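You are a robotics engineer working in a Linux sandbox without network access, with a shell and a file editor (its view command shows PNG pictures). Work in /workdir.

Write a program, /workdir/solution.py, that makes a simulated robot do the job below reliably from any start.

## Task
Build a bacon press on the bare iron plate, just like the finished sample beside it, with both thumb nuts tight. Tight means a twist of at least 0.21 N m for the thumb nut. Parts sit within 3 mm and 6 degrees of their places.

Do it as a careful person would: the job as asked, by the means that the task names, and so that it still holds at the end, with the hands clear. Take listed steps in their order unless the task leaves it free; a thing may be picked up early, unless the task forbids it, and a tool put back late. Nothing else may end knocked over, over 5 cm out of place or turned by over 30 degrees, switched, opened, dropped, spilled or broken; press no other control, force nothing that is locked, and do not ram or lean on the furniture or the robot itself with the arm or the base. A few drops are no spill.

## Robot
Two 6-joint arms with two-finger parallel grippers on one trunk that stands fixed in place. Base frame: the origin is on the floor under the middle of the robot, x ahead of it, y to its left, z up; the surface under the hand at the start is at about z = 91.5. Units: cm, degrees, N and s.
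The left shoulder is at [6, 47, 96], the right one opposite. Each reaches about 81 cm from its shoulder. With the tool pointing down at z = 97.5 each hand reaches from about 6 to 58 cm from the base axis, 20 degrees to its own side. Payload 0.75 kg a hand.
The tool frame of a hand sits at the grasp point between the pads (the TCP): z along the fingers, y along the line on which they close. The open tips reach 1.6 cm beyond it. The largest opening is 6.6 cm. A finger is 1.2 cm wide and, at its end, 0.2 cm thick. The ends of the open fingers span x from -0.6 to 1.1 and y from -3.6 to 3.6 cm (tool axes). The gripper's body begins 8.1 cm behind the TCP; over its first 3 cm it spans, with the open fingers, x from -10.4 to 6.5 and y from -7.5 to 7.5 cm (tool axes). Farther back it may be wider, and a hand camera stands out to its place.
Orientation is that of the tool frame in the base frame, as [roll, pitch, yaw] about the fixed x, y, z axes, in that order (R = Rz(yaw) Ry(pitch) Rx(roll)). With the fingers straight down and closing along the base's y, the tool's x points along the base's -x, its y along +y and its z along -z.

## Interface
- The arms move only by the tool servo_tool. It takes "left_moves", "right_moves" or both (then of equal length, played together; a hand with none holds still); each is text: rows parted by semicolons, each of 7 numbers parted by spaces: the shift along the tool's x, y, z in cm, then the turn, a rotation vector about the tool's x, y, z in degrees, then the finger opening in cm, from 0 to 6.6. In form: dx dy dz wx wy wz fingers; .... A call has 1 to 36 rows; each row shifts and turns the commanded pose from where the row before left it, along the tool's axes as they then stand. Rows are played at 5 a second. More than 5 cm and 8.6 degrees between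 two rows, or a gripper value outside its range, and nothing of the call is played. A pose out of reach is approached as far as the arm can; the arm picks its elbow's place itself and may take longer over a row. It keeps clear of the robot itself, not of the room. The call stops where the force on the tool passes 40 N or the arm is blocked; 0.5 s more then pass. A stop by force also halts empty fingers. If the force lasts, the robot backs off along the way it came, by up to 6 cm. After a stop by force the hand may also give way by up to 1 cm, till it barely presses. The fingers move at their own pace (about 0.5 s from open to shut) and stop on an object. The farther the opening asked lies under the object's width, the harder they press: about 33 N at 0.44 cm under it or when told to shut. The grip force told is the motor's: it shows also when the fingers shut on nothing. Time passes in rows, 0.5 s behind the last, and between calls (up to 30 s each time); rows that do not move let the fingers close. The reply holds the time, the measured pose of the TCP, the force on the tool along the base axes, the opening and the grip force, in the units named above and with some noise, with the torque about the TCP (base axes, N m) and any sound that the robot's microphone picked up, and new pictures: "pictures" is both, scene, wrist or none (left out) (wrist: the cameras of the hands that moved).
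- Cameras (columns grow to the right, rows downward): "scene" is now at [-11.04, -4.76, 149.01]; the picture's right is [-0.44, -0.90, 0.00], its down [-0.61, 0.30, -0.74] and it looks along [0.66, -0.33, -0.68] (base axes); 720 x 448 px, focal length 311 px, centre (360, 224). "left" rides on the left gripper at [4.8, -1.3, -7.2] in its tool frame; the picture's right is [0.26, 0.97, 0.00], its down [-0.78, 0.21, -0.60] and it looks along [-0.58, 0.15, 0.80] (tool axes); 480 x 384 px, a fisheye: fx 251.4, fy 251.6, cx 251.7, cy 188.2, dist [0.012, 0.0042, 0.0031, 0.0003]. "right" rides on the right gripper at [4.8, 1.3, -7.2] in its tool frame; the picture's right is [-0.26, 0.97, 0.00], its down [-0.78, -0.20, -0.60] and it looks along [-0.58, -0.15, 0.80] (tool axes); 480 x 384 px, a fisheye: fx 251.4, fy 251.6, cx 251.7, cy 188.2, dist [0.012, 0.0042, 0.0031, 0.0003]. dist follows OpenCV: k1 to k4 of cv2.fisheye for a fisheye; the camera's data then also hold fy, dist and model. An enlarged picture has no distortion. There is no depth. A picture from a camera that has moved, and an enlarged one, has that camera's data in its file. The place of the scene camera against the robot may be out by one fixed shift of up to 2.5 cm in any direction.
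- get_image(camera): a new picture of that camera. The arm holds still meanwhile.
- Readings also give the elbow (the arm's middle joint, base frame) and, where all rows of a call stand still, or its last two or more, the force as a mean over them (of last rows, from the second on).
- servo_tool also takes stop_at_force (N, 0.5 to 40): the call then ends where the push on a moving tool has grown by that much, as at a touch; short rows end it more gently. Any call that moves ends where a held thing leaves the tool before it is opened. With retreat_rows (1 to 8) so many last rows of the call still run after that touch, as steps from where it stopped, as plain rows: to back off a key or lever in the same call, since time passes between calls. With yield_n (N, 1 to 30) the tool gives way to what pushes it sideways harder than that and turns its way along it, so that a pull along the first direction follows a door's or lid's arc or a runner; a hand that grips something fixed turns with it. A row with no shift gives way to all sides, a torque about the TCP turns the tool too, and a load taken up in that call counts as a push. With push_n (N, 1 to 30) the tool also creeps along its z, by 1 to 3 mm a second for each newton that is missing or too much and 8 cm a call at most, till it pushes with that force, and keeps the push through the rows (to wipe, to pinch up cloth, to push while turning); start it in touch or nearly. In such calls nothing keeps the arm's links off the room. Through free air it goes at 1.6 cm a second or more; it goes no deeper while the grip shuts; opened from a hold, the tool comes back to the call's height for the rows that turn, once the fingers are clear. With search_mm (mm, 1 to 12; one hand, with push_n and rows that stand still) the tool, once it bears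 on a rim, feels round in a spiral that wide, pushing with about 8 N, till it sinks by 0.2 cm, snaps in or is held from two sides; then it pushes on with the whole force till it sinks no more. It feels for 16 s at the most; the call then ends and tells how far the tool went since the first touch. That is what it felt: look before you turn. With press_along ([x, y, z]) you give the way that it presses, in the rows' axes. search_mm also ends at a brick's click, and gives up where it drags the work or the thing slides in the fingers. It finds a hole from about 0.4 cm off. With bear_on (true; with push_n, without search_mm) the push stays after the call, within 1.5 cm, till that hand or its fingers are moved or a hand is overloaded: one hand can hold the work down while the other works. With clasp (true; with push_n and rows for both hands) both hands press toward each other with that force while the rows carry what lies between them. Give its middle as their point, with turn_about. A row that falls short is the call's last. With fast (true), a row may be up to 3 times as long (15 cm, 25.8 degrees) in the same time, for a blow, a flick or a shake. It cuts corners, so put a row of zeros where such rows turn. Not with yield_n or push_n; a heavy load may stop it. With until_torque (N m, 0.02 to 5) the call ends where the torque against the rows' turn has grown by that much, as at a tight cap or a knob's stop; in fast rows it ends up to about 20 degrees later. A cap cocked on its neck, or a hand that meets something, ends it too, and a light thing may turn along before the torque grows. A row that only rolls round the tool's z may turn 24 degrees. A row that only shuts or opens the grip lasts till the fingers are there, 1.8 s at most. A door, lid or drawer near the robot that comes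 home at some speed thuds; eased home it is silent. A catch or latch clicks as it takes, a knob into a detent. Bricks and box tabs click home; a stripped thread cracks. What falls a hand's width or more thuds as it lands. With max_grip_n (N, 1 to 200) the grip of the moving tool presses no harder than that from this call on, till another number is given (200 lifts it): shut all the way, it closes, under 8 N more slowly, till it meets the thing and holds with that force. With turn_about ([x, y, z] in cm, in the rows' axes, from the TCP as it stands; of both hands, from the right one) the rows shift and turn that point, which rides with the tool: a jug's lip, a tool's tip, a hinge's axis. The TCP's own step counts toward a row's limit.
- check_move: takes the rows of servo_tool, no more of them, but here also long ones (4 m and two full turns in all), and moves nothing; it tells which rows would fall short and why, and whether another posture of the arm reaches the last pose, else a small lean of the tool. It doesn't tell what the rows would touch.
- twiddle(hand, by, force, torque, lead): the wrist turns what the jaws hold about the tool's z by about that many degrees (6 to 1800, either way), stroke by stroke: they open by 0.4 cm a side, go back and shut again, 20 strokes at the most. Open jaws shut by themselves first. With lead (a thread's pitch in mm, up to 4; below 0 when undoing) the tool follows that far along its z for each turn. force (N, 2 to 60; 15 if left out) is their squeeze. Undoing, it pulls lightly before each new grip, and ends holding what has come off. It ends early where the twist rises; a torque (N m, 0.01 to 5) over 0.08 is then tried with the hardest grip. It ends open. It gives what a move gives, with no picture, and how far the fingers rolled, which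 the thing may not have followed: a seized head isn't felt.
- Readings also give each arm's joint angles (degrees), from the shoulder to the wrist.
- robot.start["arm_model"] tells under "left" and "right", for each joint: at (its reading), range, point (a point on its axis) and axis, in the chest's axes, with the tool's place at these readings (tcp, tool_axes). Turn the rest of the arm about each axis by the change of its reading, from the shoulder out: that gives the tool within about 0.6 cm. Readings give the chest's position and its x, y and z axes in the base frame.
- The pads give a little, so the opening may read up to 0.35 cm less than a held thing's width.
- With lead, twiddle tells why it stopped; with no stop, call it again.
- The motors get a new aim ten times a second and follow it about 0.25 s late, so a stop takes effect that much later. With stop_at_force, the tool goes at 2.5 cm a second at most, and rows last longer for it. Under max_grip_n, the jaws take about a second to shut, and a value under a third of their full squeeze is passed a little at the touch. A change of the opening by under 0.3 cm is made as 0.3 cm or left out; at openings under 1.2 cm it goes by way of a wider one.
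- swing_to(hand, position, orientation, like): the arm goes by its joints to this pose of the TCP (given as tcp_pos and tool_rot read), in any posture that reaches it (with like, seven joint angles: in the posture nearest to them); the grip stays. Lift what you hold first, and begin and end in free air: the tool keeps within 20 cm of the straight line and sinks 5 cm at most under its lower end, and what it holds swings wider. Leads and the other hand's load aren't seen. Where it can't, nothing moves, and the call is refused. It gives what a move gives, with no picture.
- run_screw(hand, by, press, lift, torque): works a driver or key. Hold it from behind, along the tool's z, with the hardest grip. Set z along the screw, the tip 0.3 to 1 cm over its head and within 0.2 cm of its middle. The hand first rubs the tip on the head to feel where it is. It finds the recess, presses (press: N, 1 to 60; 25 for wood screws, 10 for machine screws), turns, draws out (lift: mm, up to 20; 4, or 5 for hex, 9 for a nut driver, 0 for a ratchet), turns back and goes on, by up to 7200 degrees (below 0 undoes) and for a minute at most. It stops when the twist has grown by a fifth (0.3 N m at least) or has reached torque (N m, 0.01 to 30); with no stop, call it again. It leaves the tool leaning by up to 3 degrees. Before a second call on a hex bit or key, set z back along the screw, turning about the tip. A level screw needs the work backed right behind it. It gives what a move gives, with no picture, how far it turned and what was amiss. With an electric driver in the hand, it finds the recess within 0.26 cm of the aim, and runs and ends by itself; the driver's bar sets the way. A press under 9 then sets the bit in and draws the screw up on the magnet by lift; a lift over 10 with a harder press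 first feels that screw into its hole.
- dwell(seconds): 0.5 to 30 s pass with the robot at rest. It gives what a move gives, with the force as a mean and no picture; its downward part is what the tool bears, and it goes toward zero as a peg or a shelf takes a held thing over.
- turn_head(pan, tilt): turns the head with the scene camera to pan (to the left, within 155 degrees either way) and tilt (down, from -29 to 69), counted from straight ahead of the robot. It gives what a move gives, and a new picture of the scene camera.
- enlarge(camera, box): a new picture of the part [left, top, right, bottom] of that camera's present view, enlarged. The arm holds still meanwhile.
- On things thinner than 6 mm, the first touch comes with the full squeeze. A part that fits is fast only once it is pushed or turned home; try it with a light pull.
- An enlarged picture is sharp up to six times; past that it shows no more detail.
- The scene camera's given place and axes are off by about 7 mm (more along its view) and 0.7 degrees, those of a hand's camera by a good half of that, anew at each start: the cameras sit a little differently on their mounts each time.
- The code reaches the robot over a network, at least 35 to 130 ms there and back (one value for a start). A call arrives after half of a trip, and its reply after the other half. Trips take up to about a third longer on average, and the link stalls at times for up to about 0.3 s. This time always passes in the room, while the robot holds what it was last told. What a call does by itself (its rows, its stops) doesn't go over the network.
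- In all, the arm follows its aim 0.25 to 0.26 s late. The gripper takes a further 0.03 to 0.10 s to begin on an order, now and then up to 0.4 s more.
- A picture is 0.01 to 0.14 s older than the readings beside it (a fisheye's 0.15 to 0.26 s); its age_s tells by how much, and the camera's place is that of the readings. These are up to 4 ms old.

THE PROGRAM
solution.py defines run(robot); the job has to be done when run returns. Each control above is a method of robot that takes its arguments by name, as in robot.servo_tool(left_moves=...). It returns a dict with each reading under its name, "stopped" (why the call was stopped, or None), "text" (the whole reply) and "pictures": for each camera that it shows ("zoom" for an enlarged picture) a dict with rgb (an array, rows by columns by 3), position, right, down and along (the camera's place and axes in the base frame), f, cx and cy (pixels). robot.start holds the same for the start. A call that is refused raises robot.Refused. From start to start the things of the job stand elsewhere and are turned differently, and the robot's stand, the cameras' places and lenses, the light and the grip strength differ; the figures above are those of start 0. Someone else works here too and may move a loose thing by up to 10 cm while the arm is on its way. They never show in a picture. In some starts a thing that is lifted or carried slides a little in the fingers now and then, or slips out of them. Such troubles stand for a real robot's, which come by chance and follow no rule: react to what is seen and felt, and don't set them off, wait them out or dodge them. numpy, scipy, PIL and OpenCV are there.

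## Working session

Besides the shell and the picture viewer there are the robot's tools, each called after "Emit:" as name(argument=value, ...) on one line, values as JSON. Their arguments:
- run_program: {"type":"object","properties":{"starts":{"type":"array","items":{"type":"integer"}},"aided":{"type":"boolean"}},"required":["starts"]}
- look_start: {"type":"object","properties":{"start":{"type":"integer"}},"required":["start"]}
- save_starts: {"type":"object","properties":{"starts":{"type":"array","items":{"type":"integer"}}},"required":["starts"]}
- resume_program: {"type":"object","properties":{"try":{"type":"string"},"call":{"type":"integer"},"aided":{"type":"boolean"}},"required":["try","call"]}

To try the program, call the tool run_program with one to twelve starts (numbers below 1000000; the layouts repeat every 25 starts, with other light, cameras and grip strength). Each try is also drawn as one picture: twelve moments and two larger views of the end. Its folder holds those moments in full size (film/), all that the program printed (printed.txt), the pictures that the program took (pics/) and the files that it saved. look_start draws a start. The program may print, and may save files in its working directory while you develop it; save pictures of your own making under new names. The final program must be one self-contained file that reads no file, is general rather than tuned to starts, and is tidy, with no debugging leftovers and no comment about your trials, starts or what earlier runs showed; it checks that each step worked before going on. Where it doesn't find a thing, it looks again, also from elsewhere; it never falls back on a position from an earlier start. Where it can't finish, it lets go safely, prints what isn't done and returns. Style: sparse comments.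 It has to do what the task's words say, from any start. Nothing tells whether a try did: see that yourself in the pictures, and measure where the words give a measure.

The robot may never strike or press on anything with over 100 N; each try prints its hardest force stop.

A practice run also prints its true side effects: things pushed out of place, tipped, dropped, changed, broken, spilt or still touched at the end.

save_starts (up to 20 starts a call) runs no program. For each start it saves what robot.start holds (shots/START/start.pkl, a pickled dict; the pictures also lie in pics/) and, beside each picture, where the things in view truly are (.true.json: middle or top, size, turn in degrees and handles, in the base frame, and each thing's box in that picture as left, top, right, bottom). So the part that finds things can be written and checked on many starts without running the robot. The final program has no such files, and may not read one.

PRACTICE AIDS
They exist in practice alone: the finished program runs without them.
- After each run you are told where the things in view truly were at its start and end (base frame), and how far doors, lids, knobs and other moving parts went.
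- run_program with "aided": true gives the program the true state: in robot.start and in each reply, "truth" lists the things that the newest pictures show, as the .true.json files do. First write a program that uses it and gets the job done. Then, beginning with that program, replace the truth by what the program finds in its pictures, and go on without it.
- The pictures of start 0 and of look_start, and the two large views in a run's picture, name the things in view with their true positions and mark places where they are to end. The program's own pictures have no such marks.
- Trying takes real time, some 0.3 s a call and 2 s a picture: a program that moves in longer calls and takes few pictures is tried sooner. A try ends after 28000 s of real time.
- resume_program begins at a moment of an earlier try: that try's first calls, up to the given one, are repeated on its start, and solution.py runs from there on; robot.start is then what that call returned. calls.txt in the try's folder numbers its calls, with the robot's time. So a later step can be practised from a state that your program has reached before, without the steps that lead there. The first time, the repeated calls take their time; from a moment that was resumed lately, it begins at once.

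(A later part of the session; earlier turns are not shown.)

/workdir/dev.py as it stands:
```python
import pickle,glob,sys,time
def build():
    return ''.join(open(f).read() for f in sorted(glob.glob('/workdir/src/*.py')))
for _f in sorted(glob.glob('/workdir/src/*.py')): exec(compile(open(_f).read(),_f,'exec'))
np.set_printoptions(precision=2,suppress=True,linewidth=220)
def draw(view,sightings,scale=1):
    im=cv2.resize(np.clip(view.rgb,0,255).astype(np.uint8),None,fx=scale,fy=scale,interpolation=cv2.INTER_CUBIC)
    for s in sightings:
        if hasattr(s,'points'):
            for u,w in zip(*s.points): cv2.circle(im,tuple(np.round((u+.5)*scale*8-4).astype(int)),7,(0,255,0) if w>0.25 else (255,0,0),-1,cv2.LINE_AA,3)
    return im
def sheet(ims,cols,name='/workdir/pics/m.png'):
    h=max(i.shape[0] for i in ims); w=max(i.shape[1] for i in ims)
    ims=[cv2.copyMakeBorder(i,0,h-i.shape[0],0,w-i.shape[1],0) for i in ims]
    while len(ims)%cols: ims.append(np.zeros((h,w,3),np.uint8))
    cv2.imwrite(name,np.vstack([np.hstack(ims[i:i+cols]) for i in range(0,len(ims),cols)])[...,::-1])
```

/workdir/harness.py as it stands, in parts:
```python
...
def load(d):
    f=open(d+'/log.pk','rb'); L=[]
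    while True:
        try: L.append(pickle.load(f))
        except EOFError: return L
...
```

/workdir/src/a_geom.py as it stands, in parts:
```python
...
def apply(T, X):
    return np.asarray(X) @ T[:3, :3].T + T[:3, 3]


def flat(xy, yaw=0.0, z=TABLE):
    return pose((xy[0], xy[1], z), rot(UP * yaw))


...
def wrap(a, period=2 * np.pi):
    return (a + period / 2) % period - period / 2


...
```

```bash
cd /workdir && grep -n "PRINT" runs/029_start58/dev.txt runs/029_start53/dev.txt | head -40; for s in 52 56 55 32 48 3 43 45 38; do echo == $s; grep "PRINT\| end real" runs/029_start$s/dev.txt | cut -c1-110; done
```

```text
runs/029_start58/dev.txt:88:  68  95.3 PRINT Setback: the right arm stopped (stopped in row 4 (right hand): the held thing left the tool; the commanded pose is now the measured one).
runs/029_start58/dev.txt:171: 134 205.8 PRINT Setback: the weight is not where it was.
runs/029_start58/dev.txt:195: 151 233.0 PRINT Setback: the weight is not where it was.
runs/029_start58/dev.txt:219: 168 259.9 PRINT Setback: the weight is not where it was.
runs/029_start58/dev.txt:243: 185 288.5 PRINT Setback: the weight is not where it was.
runs/029_start58/dev.txt:449: 358 530.2 PRINT Setback: the spacer is not where it was.
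runs/029_start58/dev.txt:507: 407 599.3 PRINT Setback: the right arm stopped (stopped in row 8 (right hand): the held thing left the tool; the commanded pose is now the measured one).
runs/029_start58/dev.txt:1087: 912 1305.5 PRINT The press is built and both nuts are tight.
runs/029_start53/dev.txt:95:  72 102.6 PRINT Setback: the right arm stopped (stopped in row 10 (right hand): the held thing left the tool; the commanded pose is now the measured one).
runs/029_start53/dev.txt:434: 352 449.4 PRINT Setback: the weight sticks on the stud.
runs/029_start53/dev.txt:692: 563 702.2 PRINT Setback: the right arm stopped (stopped in row 4 (right hand): the held thing left the tool; the commanded pose is now the measured one).
runs/029_start53/dev.txt:955: 780 950.7 PRINT Setback: the right arm stopped (stopped in row 12 (right hand): the held thing left the tool; the commanded pose is now the measured one).
runs/029_start53/dev.txt:1064: 868 1050.1 PRINT Setback: the right arm stopped (stopped in row 10 (right hand): the held thing left the tool; the commanded pose is now the measured one).
runs/029_start53/dev.txt:1153: 949 1184.9 PRINT Setback: the nut is not where it was.
runs/029_start53/dev.txt:1315:1105 1407.8 PRINT The press is built and both nuts are tight.
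== 52
  76 113.0 PRINT Setback: the right arm stopped (stopped in row 4 (right hand): the held thing left the tool; 
 227 361.8 PRINT Setback: the weight is not where it was.
 252 400.5 PRINT Setback: the right arm stopped (stopped in row 5 (right hand): the held thing left the tool; 
 279 440.3 PRINT Setback: the right arm stopped (stopped in row 5 (right hand): the held thing left the tool; 
 844 1227.5 PRINT The press is built and both nuts are tight.
 844 1227.5 end real 2264
== 56
 704 965.8 PRINT The press is built and both nuts are tight.
 704 965.8 end real 1903
== 55
 252 369.6 PRINT Setback: the spacer is not where it was.
 811 1126.2 PRINT The press is built and both nuts are tight.
 811 1126.2 end real 2180
== 32
 161 246.1 PRINT Setback: the weight is not where it was.
 212 327.4 PRINT Setback: the right arm stopped (stopped in row 4 (right hand): the held thing left the tool; 
 823 1130.4 PRINT The press is built and both nuts are tight.
 823 1130.4 end real 2204
== 48
 651 851.5 PRINT Setback: the right arm stopped (stopped in row 8 (right hand): the held thing left the tool; 
 804 1068.8 PRINT The press is built and both nuts are tight.
 804 1068.8 end real 2120
== 3
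 167 252.7 PRINT Setback: the right arm stopped (stopped in row 31 (right hand): the held thing left the tool;
 766 1039.2 PRINT The press is built and both nuts are tight.
 766 1039.2 end real 1965
== 43
 840 1168.2 PRINT The press is built and both nuts are tight.
 840 1168.2 end real 2235
== 45
 249 351.8 PRINT Setback: the spacer is not where it was.
 312 431.5 PRINT Setback: the right arm stopped (stopped in row 13 (right hand): the held thing left the tool;
 779 1068.6 PRINT The press is built and both nuts are tight.
 779 1068.6 end real 2067
== 38
  29  40.8 PRINT Setback: the right arm stopped (stopped in row 7 (right hand): the held thing left the tool; 
 109 147.3 PRINT Setback: the spacer is not where it was.
 740 958.2 PRINT The press is built and both nuts are tight.
 740 958.2 end real 2009
```

```bash
cd /workdir && sed -n 232,400p runs/029_start16/dev.txt | grep -v " go r\| go l\|offsets" | cut -c1-230 | head -110; ls runs/029_start16 | grep -E "^(o|ck)" | head -40 | tr '\n' ' '
```

```text
 206 327.1  STOPPED stopped in row 5 (right hand): the held thing left the tool; the commanded pose is now the measured one
 206 327.1 PRINT Setback: the right arm stopped (stopped in row 5 (right hand): the held thing left the tool; the commanded pose is now the measured one).
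 206 327.1 recover
 207 328.4  grip 1.6 w 1.59 0.1 moved [ 0.02  0.01 -0.02]
 213 334.2 survey 0.9s real 540 plate[ 43.7 -30.3] sample[63.  22.6] weight[ 54.7 -40.3] spacer[41.3  7.8] spacer[ 47.7 -59.8] shield[38.4 27.9] ferrule[41.3 15.4] ferrule[ 54. -58.] grip[ 43.9 -51.7] nut[47.3 15. ] nut[36.4 -2.4]
 213 334.2 examine weight[ 54.7 -40.3]
 215 338.2  see grip OK 0.83 0.84 sd [0.72 0.46 0.55] d [ 0.07 -0.29 -0.3 ] [-0.2  0.4 -0.5] true [ 43.6 -51.2  92.5] err [ 0.4  -0.65 -0.  ] yaw -0.9 tilt 0/0.0
 215 338.2  see plate OK 0.82 0.70 sd [0.32 0.48 0.3 ] d [0.21 0.05 0.31] [-0.4 -0.4  0.3] true [ 43.2 -29.9  96.9] err [ 0.48 -0.35  0.05] yaw -0.2 tilt 0/0.0
 215 338.2  see spacer OK 0.69 1.00 sd [0.46 0.33 0.2 ] d [ 0.14 -0.03  0.02] [-0. -0.  0.] true [ 47.4 -59.2  93.2] err [ 0.35 -0.65 -0.  ] tilt 0/0.0
 216 338.2  see weight OK 0.78 1.00 sd [0.81 0.81 0.18] d [ 0.05 -0.1   0.  ] [ 0.2 -0.  -0.1] true [ 54.1 -39.7  92.1] err [ 0.43 -0.69  0.  ] yaw 0.2 tilt 0/0.0
 216 338.2  IDENT weight {'weight': '0.80/1.00'} true [ 54.1 -39.7  92.1] err [ 0.43 -0.69  0.  ] yaw 0.2 tilt 0/0.0
 221 341.5 survey 1.0s real 557 plate[ 43.7 -30.3] sample[63.  22.6] weight[ 54.7 -40.3] spacer[41.3  7.7] spacer[ 47.7 -59.8] shield[38.3 27.8] ferrule[41.3 15.4] ferrule[ 54. -58.] grip[ 43.9 -51.7] nut[47.3 15. ] nut[36.4 -2.4]
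 221 341.5 plan_mount weight[ 54.7 -40.3] -> (2.43,weight[ 54.7 -40.3],(0.31,right,1.18,0.00,-0.00),(2.12,right,1.14,0.00,-0.00)) 0.1s
 221 341.5 take weight[ 54.7 -40.3] (0.31,right,1.18,0.00,-0.00)
 223 347.6  see weight OK 0.80 0.78 sd [0.32 0.44 0.25] d [-0.03  0.19 -0.02] [0.  0.1 0.5] true [ 54.1 -39.7  92.1] err [ 0.49 -0.58 -0.  ] yaw 0.0 tilt 0/0.0
 225 349.0  see weight OK 0.76 0.76 sd [0.08 0.07 0.12] d [ 0.02  0.03 -0.03] [-0.1  0.   0.1] true [ 54.1 -39.7  92.1] err [ 0.46 -0.57 -0.  ] yaw 0.1 tilt 0/0.0
 231 356.0  grip 0.0 w 5.16 33.0 moved [-0.    0.02  0.02]
 233 357.4  see weight OK 0.88 0.66 sd [0.15 0.15 0.35] d [-0.   -0.04  0.03] [ 0.  -0.1  0. ] true [ 54.4 -39.7  94.9] err [ 0.43 -0.59  0.11] yaw 0.0 tilt 0/0.3
 233 357.4 mount weight[ 54.8 -40.3] 0 1.20 (2.12,right,1.14,0.00,-0.00)
 233 357.4  thread weight[ 54.8 -40.3] 0 1.14
 235 364.4   see weight OK 0.83 0.68 sd [0.09 0.09 0.31] d [ 0.    0.03 -0.54] [ 0.3  0.3 -0.1] true [ 36.7 -30.  103.6] err [ 0.55 -0.39  0.3 ] yaw -0.4 tilt 0/0.4
 236 364.4   see plate OK 0.79 0.37 sd [0.54 0.53 0.59] d [ 0.03 -0.07  0.18] [-0.1 -0.1 -0.1] true [ 43.2 -29.9  96.9] err [ 0.5  -0.43  0.05] yaw -0.6 tilt 0/0.0
 237 364.4   see tip OK 0.63 1.00 sd [0.13 0.14 0.2 ] d [ 0.02 -0.02  0.02] [0. 0. 0.] 
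 238 364.4   see tip OK 0.73 1.00 sd [0.07 0.12 0.19] d [-0.    0.02  0.04] [-0. -0.  0.] 
 240 367.8   see plate OK 0.73 0.31 sd [0.16 0.13 0.17] d [-0.08  0.02 -0.04] [0.  0.1 0.1] true [ 43.2 -29.9  96.9] err [ 0.44 -0.43  0.05] yaw -0.6 tilt 0/0.0
 241 367.8   see tip OK 0.64 1.00 sd [0.09 0.08 0.12] d [-0.03  0.01  0.01] [-0. -0. -0.] 
 242 370.6   STOPPED stopped in row 6 (right hand): the held thing left the tool; the commanded pose is now the measured one
 242 370.6 PRINT Setback: the right arm stopped (stopped in row 6 (right hand): the held thing left the tool; the commanded pose is now the measured one).
 242 370.6 recover
 243 372.0  grip 1.6 w 1.59 0.0 moved [ 0.02 -0.01  0.02]
 248 375.6 survey 1.1s real 616 plate[ 43.7 -30.3] sample[63.  22.6] weight[ 51.2 -33.9] spacer[41.3  7.8] spacer[ 47.6 -59.8] shield[38.3 27.8] ferrule[41.3 15.4] ferrule[ 53.9 -58. ] grip[ 43.8 -51.7] nut[47.3 15. ] nut[36.4 -2.
 248 375.6 examine weight[ 51.2 -33.9]
 250 380.0  see plate OK 0.76 0.65 sd [0.32 0.44 0.18] d [-0.06  0.11 -0.07] [ 0.1  0.1 -0.1] true [ 43.2 -29.9  96.9] err [ 0.4  -0.43  0.05] yaw -0.6 tilt 0/0.0
 250 380.0  see grip OK 0.87 0.82 sd [0.39 0.35 0.14] d [-0.05 -0.03 -0.05] [ 0.   0.  -0.5] true [ 43.6 -51.2  92.5] err [ 0.15 -0.55 -0.  ] yaw -1.0 tilt 0/0.0
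 250 380.0  see spacer OK 0.71 1.00 sd [0.43 0.33 0.14] d [-0.08  0.06 -0.02] [0. 0. 0.] true [ 47.4 -59.2  93.2] err [ 0.13 -0.54 -0.  ] tilt 0/0.0
 251 380.0  see weight OK 0.57 0.92 sd [0.79 0.8  0.13] d [-0.03  0.01 -0.05] [0.1 0.  0.1] true [ 50.2 -33.3  92.8] err [ 1.14 -0.36 -0.7 ] yaw 1.2 tilt 171/0.0
 251 380.0  IDENT weight {'weight': '0.59/0.93'} true [ 50.2 -33.3  92.8] err [ 1.14 -0.36 -0.7 ] yaw 1.2 tilt 171/0.0
 256 383.2 survey 1.1s real 630 plate[ 43.7 -30.3] sample[63.  22.6] weight[ 51.2 -33.9] spacer[41.3  7.8] spacer[ 47.6 -59.8] shield[38.3 27.8] ferrule[41.3 15.4] ferrule[ 53.9 -58. ] grip[ 43.8 -51.7] nut[47.3 15. ] nut[36.4 -2.
 256 383.2 plan_mount weight[ 51.2 -33.9] -> None 0.1s
 256 383.2 plan_relay weight[ 51.2 -33.9] -> None 0.5s
 256 383.2 plan_relay grip[ 43.8 -51.7] -> (0.35,(0.03,right,-0.01,0.00,-0.00),T[ 44.  -48.   91.5],(0.01,right,-0.00,0.00,-0.00)) 0.4s
 256 383.2 take grip[ 43.8 -51.7] (0.03,right,-0.01,0.00,-0.00)
 258 389.3  see grip OK 0.83 0.86 sd [0.39 0.35 0.17] d [ 0.11 -0.07  0.03] [ 0.  -0.2 -0.3] true [ 43.6 -51.2  92.5] err [ 0.24 -0.58 -0.  ] yaw -0.8 tilt 0/0.0
 260 390.9  see grip OK 0.81 0.83 sd [0.08 0.07 0.11] d [-0.01  0.01 -0.06] [ 0.  -0.1  0. ] true [ 43.6 -51.2  92.5] err [ 0.22 -0.57 -0.  ] yaw -0.8 tilt 0/0.0
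 265 396.7  grip 0.0 w 2.7 32.9 moved [-0.07 -0.22  0.  ]
 267 398.1  see grip OK 0.86 0.67 sd [0.15 0.15 0.35] d [ 0.04 -0.01  0.09] [-0.  -0.  -0.1] true [ 43.6 -51.3  94.8] err [ 0.27 -0.53  0.1 ] yaw -0.9 tilt 0/0.2
 267 398.1 put_down T[ 44.  -48.   91.5] (0.01,right,-0.00,0.00,-0.00) False
 269 400.4  see grip OK 0.86 0.67 sd [0.09 0.09 0.31] d [0. 0. 0.] [ 0.  0. -0.] true [ 43.7 -47.5  95.2] err [ 0.31 -0.51  0.2 ] yaw -0.1 tilt 0/0.1
 271 403.3  let_go right T[ 44.  -48.   91.5] [0.4  0.4  0.   0.   0.   0.05]
 272 405.1   grip 4.4 w 4.38 0.0 moved [-0.   -0.03  0.02]
 274 406.5  see grip OK 0.85 0.86 sd [0.66 0.65 0.11] d [ 0.   -0.01  0.05] [ 0.  -0.1  0.1] true [ 43.6 -47.5  92.5] err [ 0.37 -0.51  0.  ] yaw -0.8 tilt 0/0.0
 279 409.9 survey 1.2s real 670 plate[ 43.7 -30.3] sample[63.  22.6] weight[ 51.2 -33.9] spacer[41.3  7.8] spacer[ 47.6 -59.8] shield[38.3 27.8] ferrule[41.3 15.4] ferrule[ 53.9 -58. ] grip[ 43.9 -48. ] nut[47.3 15. ] nut[36.4 -2.
 279 409.9 plan_mount weight[ 51.2 -33.9] -> None 0.1s
 279 409.9 plan_relay weight[ 51.2 -33.9] -> None 0.6s
 279 409.9 plan_relay grip[ 43.9 -48. ] -> (1.10,(0.01,right,0.00,0.00,-0.00),T[ 42.  -54.   91.5],(0.29,right,0.79,0.00,-0.00)) 0.4s
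 279 409.9 take grip[ 43.9 -48. ] (0.01,right,0.00,0.00,-0.00)
 281 416.2  see grip OK 0.85 0.86 sd [0.39 0.36 0.17] d [ 0.02 -0.06  0.02] [ 0.  -0.1 -0.2] true [ 43.6 -47.5  92.5] err [ 0.29 -0.5  -0.  ] yaw -0.8 tilt 0/0.0
 283 417.9  see grip OK 0.83 0.84 sd [0.08 0.07 0.11] d [ 0.03  0.03 -0.03] [ 0.1 -0.   0. ] true [ 43.6 -47.5  92.5] err [ 0.3  -0.49 -0.  ] yaw -0.8 tilt 0/0.0
 285 421.0  grip 0.0 w 2.7 33.2 moved [-0.01 -0.31  0.01]
 287 422.4  see grip OK 0.87 0.67 sd [0.15 0.15 0.35] d [ 0.04 -0.    0.06] [-0.2  0.1 -0.5] true [ 43.8 -47.6  94.9] err [ 0.23 -0.54  0.13] yaw -0.5 tilt 0/0.3
 287 422.4 put_down T[ 42.  -54.   91.5] (0.29,right,0.79,0.00,-0.00) False
 289 425.7  see grip OK 0.86 0.67 sd [0.09 0.09 0.31] d [0. 0. 0.] [-0.1  0.1 -0. ] true [ 41.8 -53.5  95.2] err [ 0.28 -0.52  0.13] yaw -0.1 tilt 1/0.3
 291 428.5  let_go right T[ 42.  -54.   91.5] [0.4  0.4  0.   0.   0.   0.05]
 292 430.3   grip 4.4 w 4.35 0.0 moved [-0.03  0.04  0.03]
 294 431.7  see grip OK 0.86 0.87 sd [0.66 0.66 0.12] d [0.15 0.13 0.02] [0.  0.  0.2] true [ 41.7 -53.2  92.5] err [ 0.31 -0.63  0.  ] yaw -0.6 tilt 0/0.0
 299 435.6 survey 1.1s real 714 plate[ 43.7 -30.4] sample[63.  22.6] weight[ 51.3 -34. ] spacer[41.3  7.7] spacer[ 47.6 -59.8] shield[38.3 27.8] ferrule[41.3 15.3] ferrule[ 53.9 -58. ] grip[ 41.8 -53.7] nut[47.3 15. ] nut[36.4 -2.
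 299 435.6 plan_mount weight[ 51.3 -34. ] -> None 0.1s
 299 435.6 plan_relay weight[ 51.3 -34. ] -> None 0.5s
 299 435.6 plan_relay grip[ 41.8 -53.7] -> (0.79,(0.29,right,0.78,0.00,-0.00),T[ 44.  -48.   91.5],(0.01,right,-0.00,0.00,-0.00)) 0.4s
 299 435.6 take grip[ 41.8 -53.7] (0.29,right,0.78,0.00,-0.00)
 301 441.9  see grip OK 0.85 0.85 sd [0.31 0.45 0.17] d [ 0.01 -0.19  0.02] [0.  0.  0.5] true [ 41.7 -53.2  92.5] err [ 0.27 -0.61 -0.  ] yaw -0.7 tilt 0/0.0
 303 443.5  see grip OK 0.82 0.83 sd [0.08 0.07 0.11] d [ 0.01 -0.   -0.  ] [0.1 0.  0. ] true [ 41.7 -53.2  92.5] err [ 0.29 -0.61 -0.  ] yaw -0.6 tilt 0/0.0
 305 446.5  grip 0.0 w 2.7 32.9 moved [-0.08  0.1  -0.04]
 307 447.9  see grip OK 0.85 0.65 sd [0.15 0.15 0.35] d [0.03 0.   0.02] [0.2 0.3 0.1] true [ 41.7 -53.2  94.8] err [ 0.28 -0.59  0.11] yaw -0.5 tilt 0/0.4
 307 447.9 put_down T[ 44.  -48.   91.5] (0.01,right,-0.00,0.00,-0.00) False
 309 451.2  see grip OK 0.87 0.66 sd [0.09 0.09 0.31] d [ 0.   -0.01 -0.01] [-0.3 -0.1  0. ] true [ 43.8 -47.1  95.5] err [ 0.32 -0.53  0.04] yaw -0.5 tilt 0/0.6
 311 454.2  let_go right T[ 44.  -48.   91.5] [0.4  0.4  0.   0.   0.   0.05]
 312 455.6   grip 4.4 w 4.38 0.2 moved [-0.02 -0.18  0.06]
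 314 457.0  see grip OK 0.85 0.86 sd [0.65 0.66 0.12] d [ 0.01 -0.07  0.02] [ 0.  -0.1  0. ] true [ 43.8 -47.5  92.5] err [ 0.19 -0.56  0.  ] yaw 0.1 tilt 0/0.0
 319 460.5 survey 1.2s real 765 plate[ 43.7 -30.4] sample[63.  22.5] weight[ 51.3 -34. ] spacer[41.3  7.7] spacer[ 47.6 -59.9] shield[38.3 27.8] ferrule[41.3 15.3] ferrule[ 54. -58.] grip[ 44. -48.] nut[47.3 15. ] nut[36.4 -2.4]
 319 460.5 plan_mount weight[ 51.3 -34. ] -> None 0.1s
 319 460.5 plan_relay weight[ 51.3 -34. ] -> None 0.5s
 319 460.5 plan_relay grip[ 44. -48.] -> (1.10,(0.01,right,0.00,0.00,-0.00),T[ 42.  -54.   91.5],(0.29,right,0.79,0.00,-0.00)) 0.4s
 319 460.5 take grip[ 44. -48.] (0.01,right,0.00,0.00,-0.00)
 321 466.7  see grip OK 0.84 0.86 sd [0.39 0.38 0.17] d [-0.04 -0.04 -0.03] [ 0.  -0.  -0.1] true [ 43.8 -47.5  92.5] err [ 0.17 -0.54 -0.  ] yaw 0.1 tilt 0/0.0
 323 468.4  see grip OK 0.83 0.84 sd [0.08 0.07 0.11] d [ 0.03  0.04 -0.01] [ 0. -0.  0.] true [ 43.8 -47.5  92.5] err [ 0.17 -0.53 -0.  ] yaw 0.1 tilt 0/0.0
 325 471.0  grip 0.0 w 2.7 33.1 moved [ 0.02 -0.3  -0.02]
 327 472.4  see grip OK 0.87 0.67 sd [0.15 0.15 0.34] d [ 0.05 -0.01  0.05] [-1.2  0.1 -0.1] true [ 43.9 -47.7  94.9] err [ 0.2  -0.57  0.09] yaw -0.9 tilt 1/1.2
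 327 472.4 put_down T[ 42.  -54.   91.5] (0.29,right,0.79,0.00,-0.00) False
 329 475.5  see grip OK 0.85 0.67 sd [0.09 0.09 0.31] d [0.   0.   0.01] [-0.   0.1 -0. ] true [ 41.8 -53.5  95.3] err [ 0.28 -0.57  0.09] yaw 0.0 tilt 1/0.2
 331 478.4  let_go right T[ 42.  -54.   91.5] [0.4  0.4  0.   0.   0.   0.05]
 332 480.2   grip 4.4 w 4.35 0.1 moved [-0.04  0.05  0.05]
 334 481.5  see grip OK 0.84 0.87 sd [0.65 0.65 0.11] d [-0.04 -0.07  0.02] [0.  0.1 0. ] true [ 41.8 -53.5  92.5] err [ 0.23 -0.56  0.  ] yaw -0.1 tilt 0/0.0
 339 485.2 survey 1.2s real 820 plate[ 43.7 -30.4] sample[63.  22.6] weight[ 51.3 -34. ] spacer[41.3  7.7] spacer[ 47.6 -59.8] shield[38.3 27.8] ferrule[41.3 15.3] ferrule[ 53.9 -58.1] grip[ 41.9 -54. ] nut[47.3 15. ] nut[36.4 -2.
 339 485.2 plan_mount weight[ 51.3 -34. ] -> None 0.1s
 339 485.2 plan_relay weight[ 51.3 -34. ] -> None 0.5s
 339 485.2 plan_relay grip[ 41.9 -54. ] -> (0.81,(0.29,right,0.77,0.00,-0.00),T[ 44.  -48.   91.5],(0.01,right,-0.00,0.00,-0.00)) 0.4s
 339 485.2 take grip[ 41.9 -54. ] (0.29,right,0.77,0.00,-0.00)
 341 491.6  see grip OK 0.86 0.85 sd [0.31 0.45 0.17] d [-0.   -0.15 -0.  ] [0.  0.1 0.6] true [ 41.8 -53.5  92.5] err [ 0.22 -0.56 -0.  ] yaw -0.2 tilt 0/0.0
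 343 493.3  see grip OK 0.82 0.82 sd [0.08 0.07 0.11] d [0.03 0.01 0.01] [0.1 0.  0. ] true [ 41.8 -53.5  92.5] err [ 0.24 -0.55 -0.  ] yaw -0.2 tilt 0/0.0
 345 496.4  grip 0.0 w 2.7 32.7 moved [-0.15  0.18 -0.02]
ck0002.pk ck0016.pk ck0039.pk ck0059.pk ck0081.pk ck0095.pk ck0109.pk ck0123.pk ck0137.pk ck0165.pk ck0191.pk ck0209.pk ck0217.pk ck0244.pk ck0252.pk ck0275.pk ck0295.pk ck0315.pk ck0335.pk ck0355.pk ck0378.pk ck0401.pk ck0421.pk ck0443.pk ck0463.pk ck0485.pk ck0505.pk ck0525.pk ck0545.pk ck0565.pk ck0585.pk ck0608.pk ck0628.pk ck0649.pk ck0668.pk ck0676.pk ck0696.pk ck0719.pk ck0739.pk ck0759.pk 
```

View /workdir/runs/029_start16/s0251_weight.jpg

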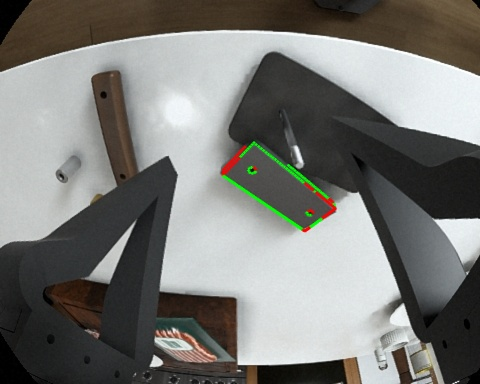

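```bash
cd /workdir && df -h . | tail -1; ls -d runs/*/ | wc -l; cat > t26.py <<'E'
# drops near the plate: position of the part in plate axes
from harness import *
tot=0;runs=0
for d in sys.argv[1:]:
    if not os.path.exists(d+'/log.pk'): continue
    L=load(d); runs+=1
    for i,(n,name,k,r) in enumerate(L):
        if r.get('stopped') and 'left the tool' in r['stopped']:
            s='right' if 'right_moves' in k else 'left'; p0=np.array([x[3][s+'_tcp_pos'] for x in L[:i] if s+'_tcp_pos' in x[3]][-1]); p=np.array(r[s+'_tcp_pos'])
            tr=[x[3]['truth'] for x in L[:i] if x[3].get('truth')]
            if not tr: continue
            tot+=1; before=tr[-1]
            t=min(before,key=lambda t:np.linalg.norm(np.array(t['centre'])-p0))
            others=[np.array(u['centre']) for u in before if u['name']==t['name'] and u is not t]
            c=None;pl=None
            for x in L[i:i+14]:
                for u in x[3].get('truth',[]):
                    if 'plate' in u['name'] and 'sample' not in u['name']: pl=u
                cs=[u for u in x[3].get('truth',[]) if u['name']==t['name'] and all(np.linalg.norm(np.array(u['centre'])-o)>0.3 for o in others)]
                if cs: c=cs[0]
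            if c is None or pl is None: print(d[5:],n,t['name'],'??'); continue
            P=inv(flat(pl['centre'],pl['yaw']*DEG)); a=apply(P,p); b=apply(P,c['centre'])
            if np.hypot(*a[:2])<16 or np.hypot(*b[:2])<14: print(d[5:],n,t['name'].split()[-1],'hand',a.round(0),'->',b.round(1),'tilt',c['tilt'],'yaw',int(wrap((c['yaw']-pl['yaw'])*DEG,np.pi)/DEG))
print(runs,'runs',tot,'drops')
E
timeout 570 python3 t26.py runs/02[2-9]_*
```

```text
/dev/vda        252G   25G   58G  30% /
100
028_start53 706 nut hand [-2. 10. 17.] -> [-27.3 -30.5 -90.4] tilt 35 yaw 52
028_start58 180 weight hand [-4.  1. 20.] -> [-2.3  1.8  1.8] tilt 0 yaw -42
029_start16 206 weight hand [ 4. 14.  6.] -> [ 4.5 13.9  0.6] tilt 0 yaw 1
029_start16 242 weight hand [-0.  0. 15.] -> [0.3 7.8 1.3] tilt 171 yaw -16
029_start3 167 weight hand [-4. 10. 17.] -> [-4.1  8.9  0.6] tilt 0 yaw 6
029_start53 780 grip hand [ 8. 11.  5.] -> [10.1 12.7  1. ] tilt 0 yaw -57
029_start53 868 nut hand [-0.  4. 14.] -> [14.9 29.1  0.7] tilt 0 yaw -68
029_start58 68 nut hand [-13.   1.   5.] -> [-12.4   1.6   0.7] tilt 0 yaw 6
029_start58 407 spacer hand [-6. -7.  7.] -> [-10.3  -7.3   1.7] tilt 0 yaw 27
30 runs 26 drops
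```

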